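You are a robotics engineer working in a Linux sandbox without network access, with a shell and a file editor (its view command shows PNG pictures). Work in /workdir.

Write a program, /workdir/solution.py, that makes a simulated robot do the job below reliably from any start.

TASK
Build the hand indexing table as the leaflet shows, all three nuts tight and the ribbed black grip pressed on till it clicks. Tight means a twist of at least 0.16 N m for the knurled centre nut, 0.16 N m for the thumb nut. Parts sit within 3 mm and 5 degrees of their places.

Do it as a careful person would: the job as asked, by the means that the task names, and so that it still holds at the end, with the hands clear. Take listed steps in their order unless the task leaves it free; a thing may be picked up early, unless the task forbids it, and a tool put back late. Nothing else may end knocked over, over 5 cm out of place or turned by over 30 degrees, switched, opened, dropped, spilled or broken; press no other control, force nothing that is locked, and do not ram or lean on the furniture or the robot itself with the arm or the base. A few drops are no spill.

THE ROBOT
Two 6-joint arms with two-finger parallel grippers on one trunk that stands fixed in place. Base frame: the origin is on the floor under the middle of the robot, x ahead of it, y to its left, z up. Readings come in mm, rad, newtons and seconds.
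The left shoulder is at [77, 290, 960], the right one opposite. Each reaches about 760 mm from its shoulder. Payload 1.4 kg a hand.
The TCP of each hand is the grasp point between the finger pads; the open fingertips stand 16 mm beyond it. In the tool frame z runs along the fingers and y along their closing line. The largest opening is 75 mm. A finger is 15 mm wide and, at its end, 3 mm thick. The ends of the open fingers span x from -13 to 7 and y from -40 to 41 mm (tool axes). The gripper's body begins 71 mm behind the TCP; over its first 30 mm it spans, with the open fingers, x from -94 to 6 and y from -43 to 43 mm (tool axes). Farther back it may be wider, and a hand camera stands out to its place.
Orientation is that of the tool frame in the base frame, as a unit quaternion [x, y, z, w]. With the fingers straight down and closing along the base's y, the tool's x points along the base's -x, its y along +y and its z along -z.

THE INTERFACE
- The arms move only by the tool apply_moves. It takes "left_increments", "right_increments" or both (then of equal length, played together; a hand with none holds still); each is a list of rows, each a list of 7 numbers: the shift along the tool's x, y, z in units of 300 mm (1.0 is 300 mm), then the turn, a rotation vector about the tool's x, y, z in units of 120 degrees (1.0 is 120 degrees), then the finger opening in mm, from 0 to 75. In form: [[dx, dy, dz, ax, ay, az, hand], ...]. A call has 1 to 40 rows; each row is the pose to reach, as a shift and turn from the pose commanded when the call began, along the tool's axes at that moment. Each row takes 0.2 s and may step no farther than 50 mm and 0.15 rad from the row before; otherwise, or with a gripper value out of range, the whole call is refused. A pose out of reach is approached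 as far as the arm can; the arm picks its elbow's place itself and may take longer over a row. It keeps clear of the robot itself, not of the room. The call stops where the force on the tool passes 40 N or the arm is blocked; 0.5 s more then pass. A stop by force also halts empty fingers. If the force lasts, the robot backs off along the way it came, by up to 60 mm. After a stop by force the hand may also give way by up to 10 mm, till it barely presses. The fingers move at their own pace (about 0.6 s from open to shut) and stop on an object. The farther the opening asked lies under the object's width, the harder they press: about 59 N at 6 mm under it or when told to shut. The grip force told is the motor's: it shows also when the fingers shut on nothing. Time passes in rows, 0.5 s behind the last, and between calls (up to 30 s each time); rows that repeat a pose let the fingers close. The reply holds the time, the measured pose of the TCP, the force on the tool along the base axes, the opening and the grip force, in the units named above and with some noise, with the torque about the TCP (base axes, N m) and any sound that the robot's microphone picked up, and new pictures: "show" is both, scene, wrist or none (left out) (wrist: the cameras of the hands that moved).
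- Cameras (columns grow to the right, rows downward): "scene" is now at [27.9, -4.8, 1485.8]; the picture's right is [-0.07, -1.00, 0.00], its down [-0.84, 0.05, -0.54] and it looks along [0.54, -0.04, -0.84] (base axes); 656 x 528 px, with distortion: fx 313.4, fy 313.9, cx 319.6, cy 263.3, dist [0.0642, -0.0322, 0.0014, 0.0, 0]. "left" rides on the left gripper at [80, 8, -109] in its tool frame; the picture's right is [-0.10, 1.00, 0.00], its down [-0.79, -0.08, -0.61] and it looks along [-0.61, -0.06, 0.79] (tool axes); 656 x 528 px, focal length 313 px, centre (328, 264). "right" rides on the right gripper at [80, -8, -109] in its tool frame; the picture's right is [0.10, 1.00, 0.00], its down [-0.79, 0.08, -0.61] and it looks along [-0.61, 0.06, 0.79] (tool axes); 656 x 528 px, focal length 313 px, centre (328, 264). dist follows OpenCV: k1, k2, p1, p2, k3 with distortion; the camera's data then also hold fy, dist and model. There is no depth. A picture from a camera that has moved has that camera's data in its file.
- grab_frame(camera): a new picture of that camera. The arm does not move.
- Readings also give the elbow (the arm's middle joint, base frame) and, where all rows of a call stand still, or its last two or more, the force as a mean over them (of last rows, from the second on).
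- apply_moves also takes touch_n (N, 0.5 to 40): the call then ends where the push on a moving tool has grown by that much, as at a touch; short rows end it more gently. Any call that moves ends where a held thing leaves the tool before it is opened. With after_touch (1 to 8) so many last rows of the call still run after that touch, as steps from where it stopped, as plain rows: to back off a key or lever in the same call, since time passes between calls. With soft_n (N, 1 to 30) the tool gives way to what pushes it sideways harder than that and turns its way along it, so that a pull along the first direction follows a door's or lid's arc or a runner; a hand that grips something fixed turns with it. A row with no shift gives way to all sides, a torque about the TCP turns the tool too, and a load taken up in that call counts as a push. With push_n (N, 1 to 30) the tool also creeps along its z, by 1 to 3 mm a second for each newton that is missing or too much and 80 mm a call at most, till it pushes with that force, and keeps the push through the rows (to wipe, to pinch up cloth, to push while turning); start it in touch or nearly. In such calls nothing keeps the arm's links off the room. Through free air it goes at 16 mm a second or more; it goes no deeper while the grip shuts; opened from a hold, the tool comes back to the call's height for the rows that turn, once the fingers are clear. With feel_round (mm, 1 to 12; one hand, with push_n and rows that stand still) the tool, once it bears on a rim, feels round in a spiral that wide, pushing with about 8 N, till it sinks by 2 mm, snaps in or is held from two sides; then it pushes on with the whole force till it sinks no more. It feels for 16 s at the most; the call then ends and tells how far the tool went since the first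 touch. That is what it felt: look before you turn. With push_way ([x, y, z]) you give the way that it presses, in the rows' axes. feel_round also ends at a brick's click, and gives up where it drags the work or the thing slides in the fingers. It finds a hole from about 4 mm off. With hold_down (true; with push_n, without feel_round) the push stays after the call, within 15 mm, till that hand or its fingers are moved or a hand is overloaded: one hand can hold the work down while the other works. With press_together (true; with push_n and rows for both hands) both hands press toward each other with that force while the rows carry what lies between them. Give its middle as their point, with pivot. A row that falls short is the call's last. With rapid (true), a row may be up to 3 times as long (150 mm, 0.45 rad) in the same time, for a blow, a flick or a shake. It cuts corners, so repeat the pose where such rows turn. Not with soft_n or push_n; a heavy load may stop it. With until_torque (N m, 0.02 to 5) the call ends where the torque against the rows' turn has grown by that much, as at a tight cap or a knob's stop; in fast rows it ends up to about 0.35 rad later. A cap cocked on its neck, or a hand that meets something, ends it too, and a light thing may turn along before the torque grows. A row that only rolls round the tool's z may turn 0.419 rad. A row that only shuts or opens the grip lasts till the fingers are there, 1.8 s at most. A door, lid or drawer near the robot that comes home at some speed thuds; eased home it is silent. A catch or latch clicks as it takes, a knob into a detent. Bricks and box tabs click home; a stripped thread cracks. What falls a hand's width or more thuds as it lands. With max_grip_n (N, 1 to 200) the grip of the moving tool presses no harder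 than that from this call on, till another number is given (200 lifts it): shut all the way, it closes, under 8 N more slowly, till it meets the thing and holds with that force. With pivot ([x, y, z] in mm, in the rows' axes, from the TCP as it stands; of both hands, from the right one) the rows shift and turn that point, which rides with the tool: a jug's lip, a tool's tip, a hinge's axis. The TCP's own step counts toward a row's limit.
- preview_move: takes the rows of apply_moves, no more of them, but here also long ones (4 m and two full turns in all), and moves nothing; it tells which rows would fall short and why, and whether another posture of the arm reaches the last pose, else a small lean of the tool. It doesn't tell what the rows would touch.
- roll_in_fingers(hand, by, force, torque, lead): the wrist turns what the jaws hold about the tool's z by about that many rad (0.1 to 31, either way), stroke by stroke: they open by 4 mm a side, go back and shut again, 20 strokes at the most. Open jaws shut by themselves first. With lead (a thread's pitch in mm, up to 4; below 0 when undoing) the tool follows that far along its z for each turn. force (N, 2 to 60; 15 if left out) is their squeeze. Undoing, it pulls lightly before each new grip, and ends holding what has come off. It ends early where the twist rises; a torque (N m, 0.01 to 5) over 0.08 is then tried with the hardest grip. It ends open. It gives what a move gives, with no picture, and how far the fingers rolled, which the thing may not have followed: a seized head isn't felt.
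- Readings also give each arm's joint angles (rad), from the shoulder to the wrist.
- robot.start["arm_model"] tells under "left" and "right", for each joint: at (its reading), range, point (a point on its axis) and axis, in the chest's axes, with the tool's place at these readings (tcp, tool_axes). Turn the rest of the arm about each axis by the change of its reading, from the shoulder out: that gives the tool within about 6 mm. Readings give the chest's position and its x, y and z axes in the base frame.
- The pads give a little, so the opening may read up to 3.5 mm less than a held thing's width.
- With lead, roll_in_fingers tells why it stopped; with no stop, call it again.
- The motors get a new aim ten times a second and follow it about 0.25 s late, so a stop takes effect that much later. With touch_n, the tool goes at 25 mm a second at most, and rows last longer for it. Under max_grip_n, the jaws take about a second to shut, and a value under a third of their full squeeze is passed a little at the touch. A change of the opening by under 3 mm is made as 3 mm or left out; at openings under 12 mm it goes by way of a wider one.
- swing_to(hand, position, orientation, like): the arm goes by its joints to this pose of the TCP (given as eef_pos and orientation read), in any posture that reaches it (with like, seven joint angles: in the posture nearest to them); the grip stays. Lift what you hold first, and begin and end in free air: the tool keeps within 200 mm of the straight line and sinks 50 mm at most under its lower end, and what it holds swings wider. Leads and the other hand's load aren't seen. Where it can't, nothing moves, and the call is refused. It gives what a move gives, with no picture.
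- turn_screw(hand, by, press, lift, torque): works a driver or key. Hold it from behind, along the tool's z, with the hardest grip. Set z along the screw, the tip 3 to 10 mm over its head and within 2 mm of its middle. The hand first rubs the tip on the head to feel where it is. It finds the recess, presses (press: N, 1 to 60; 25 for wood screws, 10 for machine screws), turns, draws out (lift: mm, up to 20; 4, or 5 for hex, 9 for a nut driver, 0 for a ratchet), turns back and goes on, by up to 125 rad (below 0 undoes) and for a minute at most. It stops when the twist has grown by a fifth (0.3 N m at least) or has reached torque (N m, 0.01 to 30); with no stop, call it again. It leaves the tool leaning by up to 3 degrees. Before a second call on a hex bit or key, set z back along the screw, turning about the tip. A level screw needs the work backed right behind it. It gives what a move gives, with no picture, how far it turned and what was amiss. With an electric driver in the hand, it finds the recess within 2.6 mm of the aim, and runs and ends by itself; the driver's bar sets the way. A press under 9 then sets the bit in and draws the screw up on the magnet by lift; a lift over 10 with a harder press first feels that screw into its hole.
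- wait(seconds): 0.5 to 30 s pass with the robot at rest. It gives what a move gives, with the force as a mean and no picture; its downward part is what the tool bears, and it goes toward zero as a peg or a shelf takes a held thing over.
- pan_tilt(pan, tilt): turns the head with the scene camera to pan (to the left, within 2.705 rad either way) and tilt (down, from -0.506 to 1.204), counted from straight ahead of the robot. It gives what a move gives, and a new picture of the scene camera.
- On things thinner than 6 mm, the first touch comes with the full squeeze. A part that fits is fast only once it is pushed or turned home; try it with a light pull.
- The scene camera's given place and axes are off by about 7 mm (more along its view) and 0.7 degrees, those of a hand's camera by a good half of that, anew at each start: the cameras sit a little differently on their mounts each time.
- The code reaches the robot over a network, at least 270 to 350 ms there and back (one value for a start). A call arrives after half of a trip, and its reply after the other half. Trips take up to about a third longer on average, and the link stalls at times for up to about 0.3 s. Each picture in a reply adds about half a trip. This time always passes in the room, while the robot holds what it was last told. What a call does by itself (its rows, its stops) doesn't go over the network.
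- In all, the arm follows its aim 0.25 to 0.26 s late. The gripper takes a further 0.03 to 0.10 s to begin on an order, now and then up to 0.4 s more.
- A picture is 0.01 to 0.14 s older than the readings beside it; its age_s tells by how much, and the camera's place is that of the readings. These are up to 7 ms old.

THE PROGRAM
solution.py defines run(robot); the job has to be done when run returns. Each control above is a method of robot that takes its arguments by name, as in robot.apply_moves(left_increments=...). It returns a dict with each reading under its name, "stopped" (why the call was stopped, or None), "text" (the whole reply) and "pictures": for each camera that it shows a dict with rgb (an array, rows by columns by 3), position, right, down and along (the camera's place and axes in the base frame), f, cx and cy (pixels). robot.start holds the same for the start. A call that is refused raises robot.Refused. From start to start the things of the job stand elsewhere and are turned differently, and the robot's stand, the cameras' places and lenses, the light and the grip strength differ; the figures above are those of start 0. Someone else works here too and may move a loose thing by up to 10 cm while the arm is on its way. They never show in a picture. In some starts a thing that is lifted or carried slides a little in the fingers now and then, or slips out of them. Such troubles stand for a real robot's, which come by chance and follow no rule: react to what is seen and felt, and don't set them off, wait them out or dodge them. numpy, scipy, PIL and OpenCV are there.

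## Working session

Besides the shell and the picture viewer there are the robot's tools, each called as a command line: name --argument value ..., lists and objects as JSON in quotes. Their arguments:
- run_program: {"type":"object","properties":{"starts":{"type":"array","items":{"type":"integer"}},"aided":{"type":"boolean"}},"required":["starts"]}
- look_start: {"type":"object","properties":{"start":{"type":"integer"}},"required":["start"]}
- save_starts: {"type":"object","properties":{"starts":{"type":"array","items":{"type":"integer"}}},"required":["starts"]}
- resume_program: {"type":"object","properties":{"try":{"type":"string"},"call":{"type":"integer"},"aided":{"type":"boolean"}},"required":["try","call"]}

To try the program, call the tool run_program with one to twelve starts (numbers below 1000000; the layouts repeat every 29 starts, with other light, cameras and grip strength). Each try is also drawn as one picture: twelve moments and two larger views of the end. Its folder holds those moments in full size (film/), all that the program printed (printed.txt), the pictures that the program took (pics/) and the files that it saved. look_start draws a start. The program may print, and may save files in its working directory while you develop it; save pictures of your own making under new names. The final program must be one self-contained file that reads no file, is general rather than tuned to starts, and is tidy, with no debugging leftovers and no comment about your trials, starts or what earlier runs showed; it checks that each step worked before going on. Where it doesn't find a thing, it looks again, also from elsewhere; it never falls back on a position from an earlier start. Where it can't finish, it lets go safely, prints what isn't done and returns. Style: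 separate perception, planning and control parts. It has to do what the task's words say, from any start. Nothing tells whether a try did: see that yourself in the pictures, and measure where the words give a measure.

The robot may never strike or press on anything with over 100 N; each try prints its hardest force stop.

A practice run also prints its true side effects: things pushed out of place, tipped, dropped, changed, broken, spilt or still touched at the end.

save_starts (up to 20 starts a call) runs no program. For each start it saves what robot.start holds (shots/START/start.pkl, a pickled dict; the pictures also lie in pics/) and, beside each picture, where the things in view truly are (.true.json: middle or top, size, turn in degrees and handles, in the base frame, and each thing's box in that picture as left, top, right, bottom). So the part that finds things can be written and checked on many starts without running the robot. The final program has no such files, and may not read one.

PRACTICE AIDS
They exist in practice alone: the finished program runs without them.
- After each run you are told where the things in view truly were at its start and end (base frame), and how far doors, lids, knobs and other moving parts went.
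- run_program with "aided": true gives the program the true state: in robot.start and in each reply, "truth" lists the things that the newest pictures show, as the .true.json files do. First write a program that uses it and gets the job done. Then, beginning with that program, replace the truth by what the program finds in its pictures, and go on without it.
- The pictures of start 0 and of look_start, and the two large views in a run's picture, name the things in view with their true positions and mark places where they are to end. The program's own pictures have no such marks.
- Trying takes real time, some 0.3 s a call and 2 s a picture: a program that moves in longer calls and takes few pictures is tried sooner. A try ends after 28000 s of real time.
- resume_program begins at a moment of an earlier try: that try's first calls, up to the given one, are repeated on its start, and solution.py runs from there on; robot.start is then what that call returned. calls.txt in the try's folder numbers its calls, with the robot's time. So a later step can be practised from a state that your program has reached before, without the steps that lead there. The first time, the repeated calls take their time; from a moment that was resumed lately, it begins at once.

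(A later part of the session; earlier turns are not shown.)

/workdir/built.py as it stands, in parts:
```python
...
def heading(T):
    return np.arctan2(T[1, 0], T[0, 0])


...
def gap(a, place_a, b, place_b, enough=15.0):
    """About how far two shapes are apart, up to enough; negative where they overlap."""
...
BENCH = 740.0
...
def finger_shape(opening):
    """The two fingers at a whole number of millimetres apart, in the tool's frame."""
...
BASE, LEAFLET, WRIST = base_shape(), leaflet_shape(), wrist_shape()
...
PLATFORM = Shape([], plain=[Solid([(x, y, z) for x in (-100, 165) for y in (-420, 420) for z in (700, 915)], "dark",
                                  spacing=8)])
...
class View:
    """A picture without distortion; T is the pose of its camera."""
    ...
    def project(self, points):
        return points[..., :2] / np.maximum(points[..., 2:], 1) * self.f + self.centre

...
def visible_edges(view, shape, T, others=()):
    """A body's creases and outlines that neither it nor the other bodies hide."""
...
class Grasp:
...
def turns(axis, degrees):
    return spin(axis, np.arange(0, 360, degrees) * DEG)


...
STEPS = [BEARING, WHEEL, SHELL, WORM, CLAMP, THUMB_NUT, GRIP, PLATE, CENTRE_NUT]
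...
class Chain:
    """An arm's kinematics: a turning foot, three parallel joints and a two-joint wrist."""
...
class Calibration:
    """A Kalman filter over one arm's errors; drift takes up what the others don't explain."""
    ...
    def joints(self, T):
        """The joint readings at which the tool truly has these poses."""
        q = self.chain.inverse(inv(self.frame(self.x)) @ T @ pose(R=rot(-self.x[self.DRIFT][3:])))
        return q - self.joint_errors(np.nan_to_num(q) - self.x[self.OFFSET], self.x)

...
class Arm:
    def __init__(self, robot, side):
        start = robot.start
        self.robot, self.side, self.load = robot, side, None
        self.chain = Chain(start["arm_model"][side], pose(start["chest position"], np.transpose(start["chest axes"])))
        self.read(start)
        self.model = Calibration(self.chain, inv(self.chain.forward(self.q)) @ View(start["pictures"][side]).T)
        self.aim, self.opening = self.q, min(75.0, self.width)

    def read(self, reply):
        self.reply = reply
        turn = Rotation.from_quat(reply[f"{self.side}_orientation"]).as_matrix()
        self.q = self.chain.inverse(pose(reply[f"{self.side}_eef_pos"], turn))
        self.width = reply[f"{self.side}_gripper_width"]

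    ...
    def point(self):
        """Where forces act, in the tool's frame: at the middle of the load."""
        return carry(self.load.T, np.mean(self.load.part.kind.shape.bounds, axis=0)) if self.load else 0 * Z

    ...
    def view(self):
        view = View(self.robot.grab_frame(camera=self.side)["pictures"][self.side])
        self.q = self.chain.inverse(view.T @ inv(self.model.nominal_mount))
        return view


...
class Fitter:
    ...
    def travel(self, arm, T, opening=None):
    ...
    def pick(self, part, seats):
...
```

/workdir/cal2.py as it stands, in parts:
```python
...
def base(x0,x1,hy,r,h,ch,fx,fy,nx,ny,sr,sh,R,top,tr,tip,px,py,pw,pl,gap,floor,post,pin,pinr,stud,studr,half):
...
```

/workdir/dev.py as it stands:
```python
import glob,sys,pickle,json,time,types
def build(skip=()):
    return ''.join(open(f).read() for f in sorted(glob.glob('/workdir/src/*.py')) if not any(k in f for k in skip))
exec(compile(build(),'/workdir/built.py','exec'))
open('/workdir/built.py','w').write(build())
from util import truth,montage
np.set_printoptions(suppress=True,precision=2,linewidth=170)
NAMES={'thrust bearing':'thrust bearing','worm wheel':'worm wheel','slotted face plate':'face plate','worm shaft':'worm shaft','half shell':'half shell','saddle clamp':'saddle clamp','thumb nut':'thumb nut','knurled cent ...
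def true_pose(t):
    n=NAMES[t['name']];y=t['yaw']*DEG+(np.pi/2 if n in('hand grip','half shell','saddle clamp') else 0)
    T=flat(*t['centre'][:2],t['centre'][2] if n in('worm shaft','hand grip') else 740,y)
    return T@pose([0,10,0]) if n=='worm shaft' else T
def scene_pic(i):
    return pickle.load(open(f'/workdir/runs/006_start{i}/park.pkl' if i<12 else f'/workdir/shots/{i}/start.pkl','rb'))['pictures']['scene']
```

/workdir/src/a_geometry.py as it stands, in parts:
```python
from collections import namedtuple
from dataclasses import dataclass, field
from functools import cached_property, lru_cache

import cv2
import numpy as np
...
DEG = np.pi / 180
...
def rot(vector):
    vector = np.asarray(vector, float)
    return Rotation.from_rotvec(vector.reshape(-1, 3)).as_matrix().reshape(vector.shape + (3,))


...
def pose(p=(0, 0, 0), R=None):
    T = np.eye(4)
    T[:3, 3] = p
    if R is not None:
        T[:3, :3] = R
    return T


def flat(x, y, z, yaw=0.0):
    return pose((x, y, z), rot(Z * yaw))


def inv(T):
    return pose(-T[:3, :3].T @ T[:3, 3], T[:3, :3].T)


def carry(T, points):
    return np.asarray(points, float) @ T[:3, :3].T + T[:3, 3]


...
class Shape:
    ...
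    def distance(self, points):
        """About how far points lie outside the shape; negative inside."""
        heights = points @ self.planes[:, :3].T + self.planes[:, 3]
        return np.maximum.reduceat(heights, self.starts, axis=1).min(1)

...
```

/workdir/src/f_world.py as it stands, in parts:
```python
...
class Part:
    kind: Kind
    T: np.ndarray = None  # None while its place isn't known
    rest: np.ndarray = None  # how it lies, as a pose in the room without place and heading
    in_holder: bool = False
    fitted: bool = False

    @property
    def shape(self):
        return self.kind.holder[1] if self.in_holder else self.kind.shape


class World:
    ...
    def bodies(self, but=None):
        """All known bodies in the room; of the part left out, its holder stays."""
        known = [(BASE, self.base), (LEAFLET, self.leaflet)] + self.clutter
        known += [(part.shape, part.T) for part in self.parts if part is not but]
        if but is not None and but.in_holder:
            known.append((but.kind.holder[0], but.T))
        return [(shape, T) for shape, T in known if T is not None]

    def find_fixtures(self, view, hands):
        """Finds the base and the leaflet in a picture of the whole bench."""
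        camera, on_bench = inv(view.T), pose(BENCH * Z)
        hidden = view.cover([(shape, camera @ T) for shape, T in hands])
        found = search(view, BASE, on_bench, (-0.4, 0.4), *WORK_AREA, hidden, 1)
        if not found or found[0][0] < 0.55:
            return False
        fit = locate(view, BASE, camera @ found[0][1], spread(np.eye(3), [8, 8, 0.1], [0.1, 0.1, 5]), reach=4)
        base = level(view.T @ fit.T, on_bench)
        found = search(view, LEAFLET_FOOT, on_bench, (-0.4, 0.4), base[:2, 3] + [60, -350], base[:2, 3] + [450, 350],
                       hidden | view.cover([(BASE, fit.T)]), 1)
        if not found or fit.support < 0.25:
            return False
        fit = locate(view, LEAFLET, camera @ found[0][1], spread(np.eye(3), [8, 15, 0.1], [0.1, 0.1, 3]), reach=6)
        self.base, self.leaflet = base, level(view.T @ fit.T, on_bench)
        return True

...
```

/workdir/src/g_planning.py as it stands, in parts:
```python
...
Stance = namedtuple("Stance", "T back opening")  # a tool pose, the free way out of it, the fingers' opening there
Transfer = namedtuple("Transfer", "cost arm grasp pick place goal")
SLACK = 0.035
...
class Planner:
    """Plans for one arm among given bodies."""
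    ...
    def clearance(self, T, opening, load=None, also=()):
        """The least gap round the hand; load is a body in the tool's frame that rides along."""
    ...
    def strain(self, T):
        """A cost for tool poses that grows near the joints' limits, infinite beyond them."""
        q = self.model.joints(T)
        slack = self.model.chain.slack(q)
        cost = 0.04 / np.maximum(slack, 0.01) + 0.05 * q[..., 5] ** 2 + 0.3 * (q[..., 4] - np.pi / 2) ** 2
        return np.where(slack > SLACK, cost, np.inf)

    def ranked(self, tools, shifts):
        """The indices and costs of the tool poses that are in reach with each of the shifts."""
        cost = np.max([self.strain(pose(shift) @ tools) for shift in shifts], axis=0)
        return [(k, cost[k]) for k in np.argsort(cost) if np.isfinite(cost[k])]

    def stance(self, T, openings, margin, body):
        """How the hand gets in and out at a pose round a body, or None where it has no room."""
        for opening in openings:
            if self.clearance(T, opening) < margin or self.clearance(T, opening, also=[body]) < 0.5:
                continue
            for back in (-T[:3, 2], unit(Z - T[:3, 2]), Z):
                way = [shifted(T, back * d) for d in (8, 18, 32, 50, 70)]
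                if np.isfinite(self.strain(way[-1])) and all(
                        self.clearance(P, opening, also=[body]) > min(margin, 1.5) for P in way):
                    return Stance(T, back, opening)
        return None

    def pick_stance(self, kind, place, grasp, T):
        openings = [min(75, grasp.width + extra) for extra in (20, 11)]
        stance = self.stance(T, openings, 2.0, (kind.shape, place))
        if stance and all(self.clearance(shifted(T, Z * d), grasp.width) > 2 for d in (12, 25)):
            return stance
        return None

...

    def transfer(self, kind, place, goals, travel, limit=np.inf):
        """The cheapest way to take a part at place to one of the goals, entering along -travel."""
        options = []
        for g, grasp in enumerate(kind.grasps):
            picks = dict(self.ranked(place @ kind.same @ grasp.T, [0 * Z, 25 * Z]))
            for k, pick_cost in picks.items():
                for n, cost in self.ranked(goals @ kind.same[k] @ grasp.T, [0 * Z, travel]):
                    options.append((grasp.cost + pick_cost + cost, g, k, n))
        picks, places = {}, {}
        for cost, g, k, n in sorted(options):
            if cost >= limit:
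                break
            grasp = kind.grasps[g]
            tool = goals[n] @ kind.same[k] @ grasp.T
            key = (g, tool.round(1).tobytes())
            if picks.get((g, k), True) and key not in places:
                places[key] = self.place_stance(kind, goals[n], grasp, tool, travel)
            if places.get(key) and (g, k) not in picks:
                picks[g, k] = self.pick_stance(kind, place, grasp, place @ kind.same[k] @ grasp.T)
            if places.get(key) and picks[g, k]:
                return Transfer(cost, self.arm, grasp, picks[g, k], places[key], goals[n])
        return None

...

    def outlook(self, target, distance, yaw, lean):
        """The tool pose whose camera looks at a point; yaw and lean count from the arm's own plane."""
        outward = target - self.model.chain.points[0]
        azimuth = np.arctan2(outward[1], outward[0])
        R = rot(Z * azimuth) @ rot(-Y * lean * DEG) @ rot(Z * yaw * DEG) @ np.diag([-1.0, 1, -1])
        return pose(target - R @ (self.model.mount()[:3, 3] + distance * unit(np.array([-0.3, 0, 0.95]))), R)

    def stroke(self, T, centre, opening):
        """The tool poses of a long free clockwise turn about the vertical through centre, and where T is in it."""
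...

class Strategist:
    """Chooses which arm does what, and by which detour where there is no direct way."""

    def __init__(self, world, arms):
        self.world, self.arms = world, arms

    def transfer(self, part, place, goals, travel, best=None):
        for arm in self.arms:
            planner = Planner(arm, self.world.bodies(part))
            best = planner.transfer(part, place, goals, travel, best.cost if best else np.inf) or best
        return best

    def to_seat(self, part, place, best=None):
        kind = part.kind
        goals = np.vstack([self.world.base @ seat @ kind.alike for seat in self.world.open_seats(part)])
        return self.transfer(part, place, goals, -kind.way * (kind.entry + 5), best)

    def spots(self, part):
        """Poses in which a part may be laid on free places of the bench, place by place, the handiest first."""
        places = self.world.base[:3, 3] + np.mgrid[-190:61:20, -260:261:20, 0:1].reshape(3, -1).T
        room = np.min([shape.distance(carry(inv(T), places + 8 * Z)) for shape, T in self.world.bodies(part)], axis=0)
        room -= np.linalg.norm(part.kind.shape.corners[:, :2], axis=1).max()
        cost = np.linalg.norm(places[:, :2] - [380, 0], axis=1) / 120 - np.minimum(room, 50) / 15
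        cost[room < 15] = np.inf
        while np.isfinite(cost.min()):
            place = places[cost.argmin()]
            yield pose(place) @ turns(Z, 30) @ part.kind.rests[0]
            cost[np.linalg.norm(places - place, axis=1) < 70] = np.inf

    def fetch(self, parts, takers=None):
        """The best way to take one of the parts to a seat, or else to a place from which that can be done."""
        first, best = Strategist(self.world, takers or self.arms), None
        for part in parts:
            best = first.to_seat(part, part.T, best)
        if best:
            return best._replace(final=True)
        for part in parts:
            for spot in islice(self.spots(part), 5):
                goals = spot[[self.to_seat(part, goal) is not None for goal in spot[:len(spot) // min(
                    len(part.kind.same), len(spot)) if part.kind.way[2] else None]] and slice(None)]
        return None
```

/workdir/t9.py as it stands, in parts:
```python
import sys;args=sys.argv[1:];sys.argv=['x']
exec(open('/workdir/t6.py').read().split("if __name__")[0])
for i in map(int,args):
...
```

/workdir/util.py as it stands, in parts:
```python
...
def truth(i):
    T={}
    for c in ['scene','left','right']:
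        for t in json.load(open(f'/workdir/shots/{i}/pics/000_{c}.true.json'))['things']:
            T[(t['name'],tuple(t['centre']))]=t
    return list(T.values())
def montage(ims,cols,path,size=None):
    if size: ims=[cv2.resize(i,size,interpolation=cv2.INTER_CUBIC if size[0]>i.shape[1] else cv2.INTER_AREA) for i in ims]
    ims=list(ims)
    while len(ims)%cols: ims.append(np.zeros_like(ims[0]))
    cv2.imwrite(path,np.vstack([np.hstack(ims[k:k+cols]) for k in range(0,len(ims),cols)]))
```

```bash
cd /workdir && export OMP_NUM_THREADS=1 OPENBLAS_NUM_THREADS=1 && python3 - <<'E'
p='src/g_planning.py';s=open(p).read()
a=s.index('class Strategist')
s=s[:a]+'''class Strategist:
    """Chooses which of some arms does a thing and how, by a detour where there is no direct way."""

    def __init__(self, world, arms):
        self.world, self.arms = world, arms

    def planners(self, part=None):
        return [Planner(arm, self.world.bodies(part)) for arm in self.arms]

    def transfer(self, part, place, goals, travel, best=None):
        for planner in self.planners(part):
            best = planner.transfer(part, place, goals, travel, best.cost if best else np.inf) or best
        return best

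    def to_seat(self, part, place, best=None):
        kind = part.kind
        goals = np.vstack([seat @ kind.alike for seat in self.world.open_seats(part)])
        return self.transfer(part, place, goals, -kind.way * (kind.entry + 5), best)

    def spots(self, part):
        """Free places on the bench for a part, the handiest first."""
        places = self.world.base[:3, 3] + np.mgrid[-190:61:20, -260:261:20, 0:1].reshape(3, -1).T
        room = np.min([shape.distance(carry(inv(T), places + 8 * Z)) for shape, T in self.world.bodies(part)], axis=0)
        room -= np.linalg.norm(part.kind.shape.corners[:, :2], axis=1).max()
        cost = np.linalg.norm(places[:, :2] - [380, 0], axis=1) / 120 - np.minimum(room, 50) / 15
        cost[room < 15] = np.inf
        while np.isfinite(cost.min()):
            place = places[cost.argmin()]
            yield place
            cost[np.linalg.norm(places - place, axis=1) < 70] = np.inf

    def fetch(self, parts, taker=None):
        """The best way to bring one of the parts to a seat, or else to a place from which that can be done."""
        first, best = Strategist(self.world, [taker] if taker else self.arms), None
        for part in parts:
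            best = first.to_seat(part, part.T, best)
        if best:
            return best._replace(final=True)
        for part in parts:
            kind = part.kind
            for spot in islice(self.spots(part), 4):
                stops = [flat(*spot, yaw) @ kind.rests[0] for yaw in np.arange(kind.yaws[0], kind.yaws[1] + 0.1, 0.52)]
                goals = [stop @ kind.same for stop in stops if self.to_seat(part, stop)]
                best = goals and first.transfer(part, part.T, np.vstack(goals), 30 * Z)
                if best:
                    return best
        return None

    def laying(self, arm):
        """A stance in which an arm can lay its load on the bench, and the part's pose there."""
        part, grasp = arm.load.part, Grasp(inv(arm.load.T), arm.load.width, 0)
        planner = Planner(arm, self.world.bodies(part))
        for spot in self.spots(part):
            goals = pose(spot) @ turns(Z, 15) @ arm.load.rest
            for n, _ in planner.ranked(goals @ grasp.T, [0 * Z, 30 * Z]):
                stance = planner.stance(goals[n] @ grasp.T, [min(75, grasp.width + 12)], -3, None)
                if stance:
                    return stance, goals[n]
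        return None

    def screwing(self, part):
        """The arm, grasp and tool poses of the best stroke for a nut on its stud."""
        best, centre = (-np.inf, None), part.seat[:3, 3]
        for planner in self.planners(part):
            for grasp in part.kind.grasps:
                T = flat(*(centre + Z), planner.azimuth(centre)) @ grasp.T
                if 27 - 3 * grasp.cost > best[0] and planner.clearance(T, grasp.width + 10) > 1:
                    tools, _ = planner.stroke(T, centre, grasp.width + 10)
                    merit = len(tools) - 3 * grasp.cost - 2 * part.mishaps[planner.arm.side]
                    if len(tools) > 5 and merit > best[0]:
                        best = merit, (planner.arm, grasp, tools)
        return best[1]

    def viewpoint(self, target, yaw=0, distance=210):
        """An arm and a free tool pose from which its camera looks at a point."""
        views = [(planner.strain(T) + (lean / 30) ** 2, planner, T) for planner in self.planners()
                 for lean in range(-10, 70, 10) for T in [planner.outlook(target, distance, yaw, lean)]]
        for cost, planner, T in sorted(views, key=lambda view: view[0]):
            if np.isfinite(cost) and planner.clearance(T, 75) > 10:
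                return planner.arm, T
        return None
'''
s=s.replace('''Transfer = namedtuple("Transfer", "cost arm grasp pick place goal")''','''Transfer = namedtuple("Transfer", "cost part arm grasp pick place goal final", defaults=[False])  # final: to a seat''')
s=s.replace('''    def transfer(self, kind, place, goals, travel, limit=np.inf):
        """The cheapest way to take a part at place to one of the goals, entering along -travel."""
        options = []
        for g, grasp in enumerate(kind.grasps):
            picks = dict(self.ranked(place @ kind.same @ grasp.T, [0 * Z, 25 * Z]))
            for k, pick_cost in picks.items():
                for n, cost in self.ranked(goals @ kind.same[k] @ grasp.T, [0 * Z, travel]):
                    options.append((grasp.cost + pick_cost + cost, g, k, n))
''','''    def transfer(self, part, place, goals, travel, limit=np.inf):
        """The cheapest way to take a part at place to one of the goals, entering along -travel."""
        kind, options = part.kind, []
        for g, grasp in enumerate(kind.grasps):
            own = grasp.cost + part.mishaps[self.arm.side] + part.mishaps[g]
            for k, pick_cost in self.ranked(place @ kind.same @ grasp.T, [0 * Z, 25 * Z]) if own < limit else ():
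                for n, cost in self.ranked(goals @ kind.same[k] @ grasp.T, [0 * Z, travel]):
                    options.append((own + pick_cost + cost, g, k, n))
''')
s=s.replace('return Transfer(cost, self.arm, grasp,','return Transfer(cost, part, self.arm, grasp,')
s=s.replace('''        """How the hand gets in and out at a pose round a body, or None where it has no room."""
        for opening in openings:
            if self.clearance(T, opening) < margin or self.clearance(T, opening, also=[body]) < 0.5:
                continue''','''        """How the hand gets in and out at a pose round a body, if one is given; None where it has no room."""
        also = [body] if body else []
        for opening in openings:
            if self.clearance(T, opening) < margin or self.clearance(T, opening, also=also) < min(margin, 0.5):
                continue''').replace('self.clearance(P, opening, also=[body]) > min(margin, 1.5)','self.clearance(P, opening, also=also) > min(margin, 1.5)')
s=s.replace('''    def outlook(self, target, distance, yaw, lean):
        """The tool pose whose camera looks at a point; yaw and lean count from the arm's own plane."""
        outward = target - self.model.chain.points[0]
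        azimuth = np.arctan2(outward[1], outward[0])
        R = rot(Z * azimuth) @ ''','''    def azimuth(self, point):
        outward = point - self.model.chain.points[0]
        return np.arctan2(outward[1], outward[0])

    def outlook(self, target, distance, yaw, lean):
        """The tool pose whose camera looks at a point; yaw and lean count from the arm's own plane."""
        R = rot(Z * self.azimuth(target)) @ ''')
open(p,'w').write(s)

p='src/a_geometry.py';s=open(p).read()
s=s.replace('from collections import namedtuple','from collections import Counter, namedtuple').replace('from functools import cached_property, lru_cache\n','from functools import cached_property, lru_cache\nfrom itertools import islice\n')
open(p,'w').write(s)

p='src/f_world.py';s=open(p).read()
s=s.replace('''    T: np.ndarray = None  # None while its place isn't known
    rest: np.ndarray = None  # how it lies, as a pose in the room without place and heading
    in_holder: bool = False
    fitted: bool = False
''','''    T: np.ndarray = None  # None while it is in a hand or its place isn't known
    last: np.ndarray = None  # where it was before it was lost
    rest: np.ndarray = None  # how it lies, as a pose in the room without place and heading; None where it is propped
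    in_holder: bool = False
    seat: np.ndarray = None  # the pose on the table that it has been brought to
    fitted: bool = False
    mishaps: Counter = field(default_factory=Counter)  # costs for the arms and grasps that didn't work with it

    def lose(self, last):
        self.T, self.last, self.seat = None, last, None
''')
s=s.replace('''    def find_fixtures(''','''    def open_seats(self, part):
        """The places on the table that are still to be filled by a part of this kind."""
        taken = [other.seat[:3, 3] for other in self.parts if other.kind is part.kind and other is not part
                 and other.seat is not None]
        seats = [self.base @ seat for seat in part.kind.seats]
        return [seat for seat in seats if all(np.linalg.norm(seat[:3, 3] - place) > 5 for place in taken)]

    def find_fixtures(''')
open(p,'w').write(s)
E
cat > t6.py <<'E'
from dev import *
LAY=pickle.load(open('layouts.pkl','rb'))
KIND={k.name:k for k in STEPS}
def layout(i):
    d=pickle.load(open(f'shots/{i}/start.pkl','rb'));TR=truth(i)
    arms={s:types.SimpleNamespace(side=s,model=Calibration(Chain(d['arm_model'][s],pose(d['chest position'])),np.eye(4))) for s in('left','right')}
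    g=[t for t in TR if t['name']=='sample gear'];l=[t for t in TR if 'table leaflet' in t['name']]
    B=flat(g[0]['centre'][0]+96,g[0]['centre'][1]+464,740) if g else LAY[i][0]
    L=flat(*l[0]['centre'][:2],740,(l[0]['yaw']+90)*DEG)@pose([-96.5,0,0]) if l else LAY[i][1] if i<13 else B@pose([170,0,0])
    items=[[KIND[NAMES[t['name']]],true_pose(t)] for t in TR if t['name'] in NAMES]
    extra=[(k.holder[0],T) for k,T in items if k.holder]
    return arms,B,L,items,extra
def world(i):
    arms,B,L,items,extra=layout(i);W=World();W.base,W.leaflet=B,L
    for k,T in items:
        p=[p for p in W.parts if p.kind is k and p.T is None][0];p.T=T;p.in_holder=k.holder is not None
    return W,list(arms.values())
if __name__=='__main__':
  lean=lambda T:int(round(np.arccos(min(1,-T[2,2]))/DEG))
  for i in map(int,sys.argv[1:]) if sys.argv[1:] else range(29):
    W,arms=world(i);t0=time.time();out=f'{i} {W.base[:2,3].round()}';S=Strategist(W,arms)
    for kind in STEPS:
        for _ in kind.seats:
            out+=f' |{kind.name[-5:]}'
            for k in range(3):
                parts=[p for p in W.parts if p.kind is kind and not p.fitted];b=S.fetch(parts)
                if not b: out+=f' NONE{parts[0].T[:2,3].round()}';parts[0].fitted=True;parts[0].seat=parts[0].T=W.open_seats(parts[0])[0];break
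                p=b.part;out+=f' {b.arm.side[0]}{lean(b.pick.T)}/{lean(b.place.T)}'
                if p.in_holder: W.clutter.append((kind.holder[0],p.T))
                p.T=b.goal;p.in_holder=False
                if b.final: p.fitted=True;p.seat=b.goal;break
                out+='>'
            if 'nut' in kind.name:
                a,g,tools=S.screwing(p);out+=f' ({a.side[0]}{lean(tools[0])}x{len(tools)})'
    print(out,'%.0fs'%(time.time()-t0),flush=True)
E
(python3 t6.py $(seq 0 2 28) > a.txt 2>&1 &) ; timeout 560 python3 t6.py $(seq 1 2 27) > b.txt 2>&1; sleep 15; cat a.txt b.txt | sort -n
```

```text
0 [551.  26.] |aring l25/25 |wheel l25/25 |shell r15/15 |shell l25/25> r30/30 |shaft r45/68 |clamp r20/20 |clamp r40/40 |b nut l10/10 (l5x27) |b nut r0/0 (r10x27) | grip r8/30 |plate l25/25 |e nut l25/25 (l35x17) 9s
1 [451. -24.] |aring l25/25 |wheel r0/0 |shell r10/10 |shell l10/10 |shaft r12/25 |clamp l10/10 |clamp r20/20 |b nut r0/0 (r0x27) |b nut r15/15 (l0x27) | grip r8/30 |plate l5/5 |e nut r0/0 (r5x27) 7s
2 [451. 126.] |aring l20/20 |wheel l5/5 |shell r15/15 |shell l30/30> l10/10 |shaft l38/15 |clamp l0/0 |clamp r30/30 |b nut l0/0 (l0x27) |b nut l0/0 (l0x27) | grip r15/30 |plate l5/5 |e nut l5/5 (l0x27) 8s
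3 [451. 126.] |aring l20/20 |wheel l0/0 |shell r15/15 |shell l20/20 |shaft l39/18 |clamp l0/0 |clamp l0/0 |b nut l0/0 (l0x27) |b nut r15/15 (l0x27) | grip r0/30 |plate l5/5 |e nut l0/0 (l0x27) 6s
4 [551. 126.] |aring NONE[640. 121.] |wheel l10/10 |shell r30/30 |shell r30/30> l10/10 |shaft r53/61 |clamp l0/0 |clamp l15/15 |b nut r25/25 (l5x27) |b nut r40/40 (l0x27) | grip r15/38 |plate l10/10 |e nut l15/15 (l20x21) 12s
5 [451. 176.] |aring l20/20 |wheel l5/5 |shell l10/10 |shell l5/5> l10/10 |shaft l46/18 |clamp l0/0 |clamp l15/15 |b nut l0/0 (l0x27) |b nut l5/5 (l0x27) | grip r15/38 |plate l5/5 |e nut l0/0 (l0x27) 8s
6 [551.  76.] |aring l25/25 |wheel l20/20 |shell NONE[678. -38.] |shell NONE[632.  84.] |shaft r53/68 |clamp l0/0 |clamp l15/15 |b nut l10/10 (l0x27) |b nut r10/10 (l10x27) | grip r15/30 |plate l20/20 |e nut l15/15 (l30x19) 18s
7 [451.  76.] |aring l20/20 |wheel l5/5 |shell r10/10 |shell r35/35> l15/15 |shaft l38/15 |clamp l0/0 |clamp l10/10 |b nut l5/5 (l0x27) |b nut r5/5 (l0x27) | grip r8/30 |plate l5/5 |e nut l5/5 (l0x27) 9s
8 [501. -24.] |aring r25/25 |wheel l15/15 |shell r10/10 |shell l25/25 |shaft r22/15 |clamp l15/15 |clamp r15/15 |b nut r5/5 (r0x27) |b nut r0/0 (l0x27) | grip r15/30 |plate l25/25 |e nut NONE[585. -60.] (r25x23) 12s
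9 [501.  76.] |aring l25/25 |wheel l0/0 |shell l10/10 |shell r15/15 |shaft r39/68 |clamp l5/5 |clamp r30/30 |b nut l5/5 (l0x27) |b nut r0/0 (l0x27) | grip r8/30 |plate l0/0 |e nut NONE[581.  27.] (l10x27) 11s
10 [551.  26.] |aring l25/25 |wheel l30/30 |shell r15/15 |shell r30/30 |shaft r39/61 |clamp l20/20 |clamp r20/20 |b nut r0/0 (r10x27) |b nut r25/25 (l5x27) | grip r15/30 |plate l25/25 |e nut l25/25 (l35x17) 6s
11 [551. 126.] |aring l25/25 |wheel l15/15 |shell l10/10 |shell r30/30 |shaft l53/31 |clamp l30/30 |clamp l35/35 |b nut l5/5 (l0x27) |b nut r25/25 (l5x27) | grip r15/38 |plate l15/15 |e nut l15/15 (l20x21) 6s
12 [539. 186.] |aring l20/20 |wheel l0/0 |shell l10/10 |shell l35/35 |shaft r60/75 |clamp l20/20 |clamp NONE[ 761. -100.] |b nut l0/0 (l0x27) |b nut l20/20 (l0x27) | grip l15/22 |plate l15/15 |e nut l15/15 (l10x27) 11s
13 [451. 126.] |aring l20/20 |wheel l0/0 |shell l20/20 |shell l40/40> l10/10 |shaft l55/25 |clamp l0/0 |clamp l25/25 |b nut l0/0 (l0x27) |b nut l0/0 (l0x27) | grip r0/30 |plate l5/5 |e nut l15/15 (l0x27) 8s
14 [501.  26.] |aring l20/20 |wheel l5/5 |shell r10/10 |shell r20/20 |shaft l53/31 |clamp r15/15 |clamp l15/15 |b nut r5/5 (r0x27) |b nut r20/20 (l0x27) | grip r7/30 |plate l5/5 |e nut l15/15 (l20x21) 6s
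15 [451.  76.] |aring l25/25 |wheel l5/5 |shell l15/15 |shell r25/25 |shaft l42/30 |clamp l0/0 |clamp r20/20 |b nut l0/0 (l0x27) |b nut r20/20 (l0x27) | grip r0/30 |plate l10/10 |e nut l5/5 (l0x27) 5s
16 [501.  76.] |aring l25/25 |wheel l15/15 |shell l10/10 |shell l10/10 |shaft r25/68 |clamp r15/15 |clamp r30/30 |b nut l5/5 (l0x27) |b nut l5/5 (l0x27) | grip r8/30 |plate l0/0 |e nut l5/5 (l10x27) 7s
17 [451.  26.] |aring l20/20 |wheel l0/0 |shell r10/10 |shell r40/40 |shaft l61/25 |clamp r15/15 |clamp r10/10 |b nut l0/0 (l0x27) |b nut r0/0 (l0x27) | grip r15/30 |plate l0/0 |e nut l10/10 (l5x27) 7s
18 [501.  26.] |aring l25/25 |wheel l5/5 |shell l15/15 |shell r25/25> r10/10 |shaft r46/61 |clamp r15/15 |clamp r35/35> l15/15 |b nut r0/0 (r0x27) |b nut r10/10 (l0x27) | grip r8/30 |plate l20/20 |e nut l15/15 (l20x21) 10s
19 [451.  26.] |aring l20/20 |wheel l0/0 |shell r10/10 |shell r10/10 |shaft r53/25 |clamp l10/10 |clamp r20/20 |b nut l0/0 (l0x27) |b nut r5/5 (l0x27) | grip r8/30 |plate l0/0 |e nut l0/0 (l5x27) 7s
20 [501.  76.] |aring l20/20 |wheel l15/15 |shell r15/15 |shell r30/30 |shaft l53/25 |clamp l5/5 |clamp l15/15 |b nut r0/0 (l0x27) |b nut r25/25 (l0x27) | grip r15/30 |plate l0/0 |e nut l5/5 (l10x27) 6s
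21 [501. 126.] |aring l25/25 |wheel l10/10 |shell l10/10 |shell l10/10 |shaft l46/25 |clamp r25/25 |clamp r45/45 |b nut l0/0 (l0x27) |b nut r10/10 (l0x27) | grip r15/30 |plate l0/0 |e nut l35/35 (l5x27) 6s
22 [551. 126.] |aring l30/30 |wheel l15/15 |shell l15/15 |shell NONE[459. 141.] |shaft r60/75 |clamp l0/0 |clamp l5/5 |b nut l10/10 (l0x27) |b nut r25/25 (l5x27) | grip r15/37 |plate l10/10 |e nut l15/15 (l20x21) 12s
23 [551.  26.] |aring l25/25 |wheel l25/25 |shell r15/15 |shell l25/25 |shaft l52/37 |clamp l15/15 |clamp r15/15 |b nut l10/10 (l5x27) |b nut r0/0 (r10x27) | grip r15/30 |plate l25/25 |e nut l25/25 (l35x17) 6s
25 [551. 126.] |aring l25/25 |wheel l10/10 |shell l10/10 |shell l10/10 |shaft l60/30 |clamp l0/0 |clamp l20/20 |b nut l5/5 (l0x27) |b nut r25/25 (l5x27) | grip r15/38 |plate l20/20 |e nut l30/30 (l20x21) 6s
27 [501.  26.] |aring l25/25 |wheel l5/5 |shell r10/10 |shell NONE[406.  34.] |shaft r46/68 |clamp l15/15 |clamp r15/15 |b nut r5/5 (r0x27) |b nut r20/20 (l0x27) | grip r15/30 |plate l20/20 |e nut l15/15 (l20x21) 14s
```

```bash
cd /workdir && export OMP_NUM_THREADS=1 OPENBLAS_NUM_THREADS=1 && cat a.txt | tail -3; cat > t10.py <<'E'
import sys;sys.argv=['x']
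exec(open('/workdir/t6.py').read().split("if __name__")[0])
lean=lambda T:int(round(np.arccos(min(1,-T[2,2]))/DEG))
nm={id(BASE):'base',id(LEAFLET):'leaf',id(PLATFORM):'platf',**{id(k.shape):k.name for k in STEPS},**{id(k.holder[j]):k.name+'H' for k in STEPS if k.holder for j in (0,1)}}
def why(P,T,op):
    r=[]
    for n,sh,m in(('fing',finger_shape(round(op)),0),('wrist',WRIST,6)):
        r.append((carry(T,sh.corners)[:,2].min()-BENCH-m,n,'bench'))
        for o,w in P.bodies: r.append((gap(sh,T,o,w,25)-m,n,nm.get(id(o))))
    return min(r)
for i,xy,early in((4,(640,121),0),(6,(678,-38),0),(6,(632,84),0),(8,(585,-60),0),(8,(585,-60),1),(9,(581,27),0),(9,(581,27),1),(22,(459,141),0),(22,(459,141),1),(27,(406,34),0),(27,(406,34),1),(24,(607,149),0),(24,(624,8),0),(26,(535,178),0),(26,(568,-233),0)):
    W,arms=world(i);p=min(W.parts,key=lambda p:np.linalg.norm(p.T[:2,3]-xy));kind=p.kind
    if not early:
      for q in W.parts:
        if STEPS.index(q.kind)<STEPS.index(kind):
            if q.in_holder: W.clutter.append((q.kind.holder[0],q.T))
            q.in_holder=False;q.seat=q.T=W.open_seats(q)[0]
    res=[]
    for P in Strategist(W,arms).planners(p):
        for g in kind.grasps:
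            tools=p.T@kind.same@g.T
            for k,c in P.ranked(tools,[0*Z,25*Z]):
                w=why(P,tools[k],g.width+11);res.append((round(w[0],1),w[1:],P.arm.side[0],g.width,lean(tools[k]),int(P.model.joints(tools[k])[5]/DEG),P.pick_stance(kind,p.T,g,tools[k]) is not None))
    res.sort(reverse=True)
    print(i,kind.name,'early'*early,'rel',(p.T-W.base)[:2,3].round(),'yaw %.0f'%(heading(p.T)/DEG),len(res),res[:3])
E
python3 t10.py | sed 's/np.float64//g'
```

```text
20 [501.  76.] |aring l20/20 |wheel l15/15 |shell r15/15 |shell r30/30 |shaft l53/25 |clamp l5/5 |clamp l15/15 |b nut r0/0 (l0x27) |b nut r25/25 (l0x27) | grip r15/30 |plate l0/0 |e nut l5/5 (l10x27) 6s
22 [551. 126.] |aring l30/30 |wheel l15/15 |shell l15/15 |shell NONE[459. 141.] |shaft r60/75 |clamp l0/0 |clamp l5/5 |b nut l10/10 (l0x27) |b nut r25/25 (l5x27) | grip r15/37 |plate l10/10 |e nut l15/15 (l20x21) 12s
24 [501. 126.] |aring l25/25 |wheel l0/0 |shell r20/20 |shell l30/30> r45/45 |shaft l53/25 |clamp r25/25 |clamp l45/45 |b nut l0/0 (l0x27) |b nut l0/0 (l0x27) | grip l15/23 |plate l0/0 |e nut l0/0 (l5x27) 8s
4 thrust bearing  rel [89. -5.] yaw 72 48 [((2.0), ('wrist', 'base'), 'l', 47, 30, -19, False), ((1.1), ('fing', 'base'), 'l', 47, 35, -29, False), ((0.9), ('fing', 'base'), 'l', 47, 40, -28, False)]
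6 half shell  rel [ 127. -114.] yaw 89 1 [((-23.2), ('wrist', 'worm shaftH'), 'r', 26, 50, 19, False)]
6 half shell  rel [81.  8.] yaw 56 5 [((-4.2), ('wrist', 'base'), 'l', 26, 30, -12, False), ((-8.0), ('wrist', 'base'), 'l', 26, 40, -11, False), ((-8.0), ('wrist', 'base'), 'l', 26, 35, -12, False)]
8 centre nut  rel [ 84. -36.] yaw 76 100 [((0.9), ('fing', 'base'), 'r', 31, 30, -51, False), ((0.9), ('fing', 'base'), 'r', 31, 20, 109, False), ((0.8), ('fing', 'base'), 'r', 31, 35, -51, False)]
8 centre nut early rel [ 84. -36.] yaw 76 100 [((3.6), ('fing', 'bench'), 'r', 31, 40, -1, True), ((3.6), ('fing', 'bench'), 'r', 31, 35, -1, True), ((3.6), ('fing', 'bench'), 'r', 31, 30, -1, True)]
9 centre nut  rel [ 80. -49.] yaw -83 103 [((-2.0), ('fing', 'base'), 'r', 31, 35, -23, False), ((-2.2), ('fing', 'base'), 'r', 31, 35, -33, False), ((-2.5), ('fing', 'base'), 'r', 31, 45, -42, False)]
9 centre nut early rel [ 80. -49.] yaw -83 103 [((3.6), ('fing', 'bench'), 'r', 31, 40, 13, True), ((3.6), ('fing', 'bench'), 'r', 31, 35, 13, True), ((3.6), ('fing', 'bench'), 'l', 31, 40, 43, True)]
22 half shell  rel [-92.  15.] yaw 60 46 [((-2.0), ('fing', 'base'), 'l', 26, 45, -7, False), ((-2.8), ('fing', 'base'), 'l', 26, 40, -7, False), ((-3.7), ('fing', 'base'), 'l', 26, 35, -8, False)]
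22 half shell early rel [-92.  15.] yaw 60 46 [((-2.0), ('fing', 'base'), 'l', 26, 45, -7, False), ((-2.8), ('fing', 'base'), 'l', 26, 40, -7, False), ((-3.7), ('fing', 'base'), 'l', 26, 35, -8, False)]
27 half shell  rel [-95.   8.] yaw 41 81 [((-2.0), ('fing', 'base'), 'r', 22.5, 45, 2, False), ((-2.0), ('fing', 'base'), 'l', 22.5, 45, 91, False), ((-2.7), ('fing', 'base'), 'r', 22.5, 40, 2, False)]
27 half shell early rel [-95.   8.] yaw 41 81 [((-2.0), ('fing', 'base'), 'r', 22.5, 45, 2, False), ((-2.0), ('fing', 'base'), 'l', 22.5, 45, 91, False), ((-2.7), ('fing', 'base'), 'r', 22.5, 40, 2, False)]
24 half shell  rel [106.  23.] yaw 23 12 [((3.1), ('fing', 'bench'), 'l', 26, 45, -50, True), ((3.1), ('fing', 'bench'), 'l', 26, 40, -51, True), ((3.1), ('fing', 'bench'), 'l', 26, 35, -51, True)]
24 saddle clamp  rel [ 123. -118.] yaw -83 5 [((4.1), ('wrist', 'saddle clamp'), 'r', 48, 40, 19, True), ((-0.2), ('wrist', 'saddle clamp'), 'r', 48, 45, 18, False), ((-0.2), ('wrist', 'saddle clamp'), 'l', 48, 45, 30, False)]
26 saddle clamp  rel [84.  2.] yaw 77 70 [((5.1), ('fing', 'bench'), 'l', 48, 20, 1, True), ((5.1), ('fing', 'bench'), 'l', 14, 45, -101, True), ((5.1), ('fing', 'bench'), 'l', 14, 45, -105, True)]
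26 half shell  rel [ 117. -409.] yaw -10 27 [((3.1), ('fing', 'bench'), 'r', 26, 45, -80, True), ((3.1), ('fing', 'bench'), 'r', 26, 40, -79, True), ((3.1), ('fing', 'bench'), 'r', 26, 35, -77, True)]
```

```bash
cd /workdir && export OMP_NUM_THREADS=1 OPENBLAS_NUM_THREADS=1 && cat a.txt | tail -2; cat > t11.py <<'E'
import sys;sys.argv=['x']
exec(open('/workdir/t6.py').read().split("if __name__")[0])
ims=[]
for i in (22,27,6,4,9,12):
    W,arms=world(i);v=View(pickle.load(open(f'shots/{i}/start.pkl','rb'))['pictures']['scene'])
    c=v.project(carry(inv(v.T),W.base[:3,3]+[10,-40,0]));k=4.0;size=(520,400)
    M=np.array([[k,0,size[0]/2-k*c[0]],[0,k,size[1]/2-k*c[1]]])
    im=cv2.warpAffine(v.rgb[:,:,::-1].copy(),M,size,flags=cv2.INTER_CUBIC)
    T=inv(v.T)@W.base
    for q in (v.project(carry(T,visible_edges(v,BASE,T)[::3,:3]))@M[:,:2].T+M[:,2]): cv2.circle(im,tuple(q.astype(int).tolist()),1,(255,0,255),-1)
    cv2.putText(im,str(i),(5,25),0,.9,(0,0,255),2);ims.append(im)
montage(ims,3,'m.png')
print([t for t in truth(22) if 'base' in t['name'] or 'gear' in t['name'] or 'shell' in t['name']])
E
python3 t11.py
```

```text
26 [451. 176.] |aring l20/20 |wheel l0/0 |shell l10/10 |shell r25/25 |shaft l38/15 |clamp l10/10 |clamp l35/35 |b nut l0/0 (l0x27) |b nut NONE[419. 100.] (l0x27) | grip l15/15 |plate l0/0 |e nut l0/0 (l0x27) 23s
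28 [451. -24.] |aring r25/25 |wheel l5/5 |shell l10/10 |shell l15/15 |shaft r53/25 |clamp r5/5 |clamp r25/25 |b nut r0/0 (r0x27) |b nut r5/5 (l0x27) | grip r15/30 |plate l5/5 |e nut r0/0 (r5x27) 7s
[{'name': 'half shell', 'centre': [437.0, 71.0, 748.0], 'size': [23.0, 26.0, 16.0], 'yaw': 125.0, 'tilt': 0, 'foot_top_z': [740.0, 756.0], 'box': [451, 212, 477, 239]}, {'name': 'half shell', 'centre': [459.0, 141.0, 748.0], 'size': [23.0, 26.0, 16.0], 'yaw': -30.0, 'tilt': 0, 'foot_top_z': [740.0, 756.0], 'box': [494, 228, 525, 254]}, {'name': 'sample gear', 'centre': [455.0, -338.0, 749.0], 'size': [52.0, 52.0, 18.0], 'yaw': -90.0, 'tilt': 0, 'foot_top_z': [740.0, 758.0], 'box': [133, 205, 181, 247]}]
```

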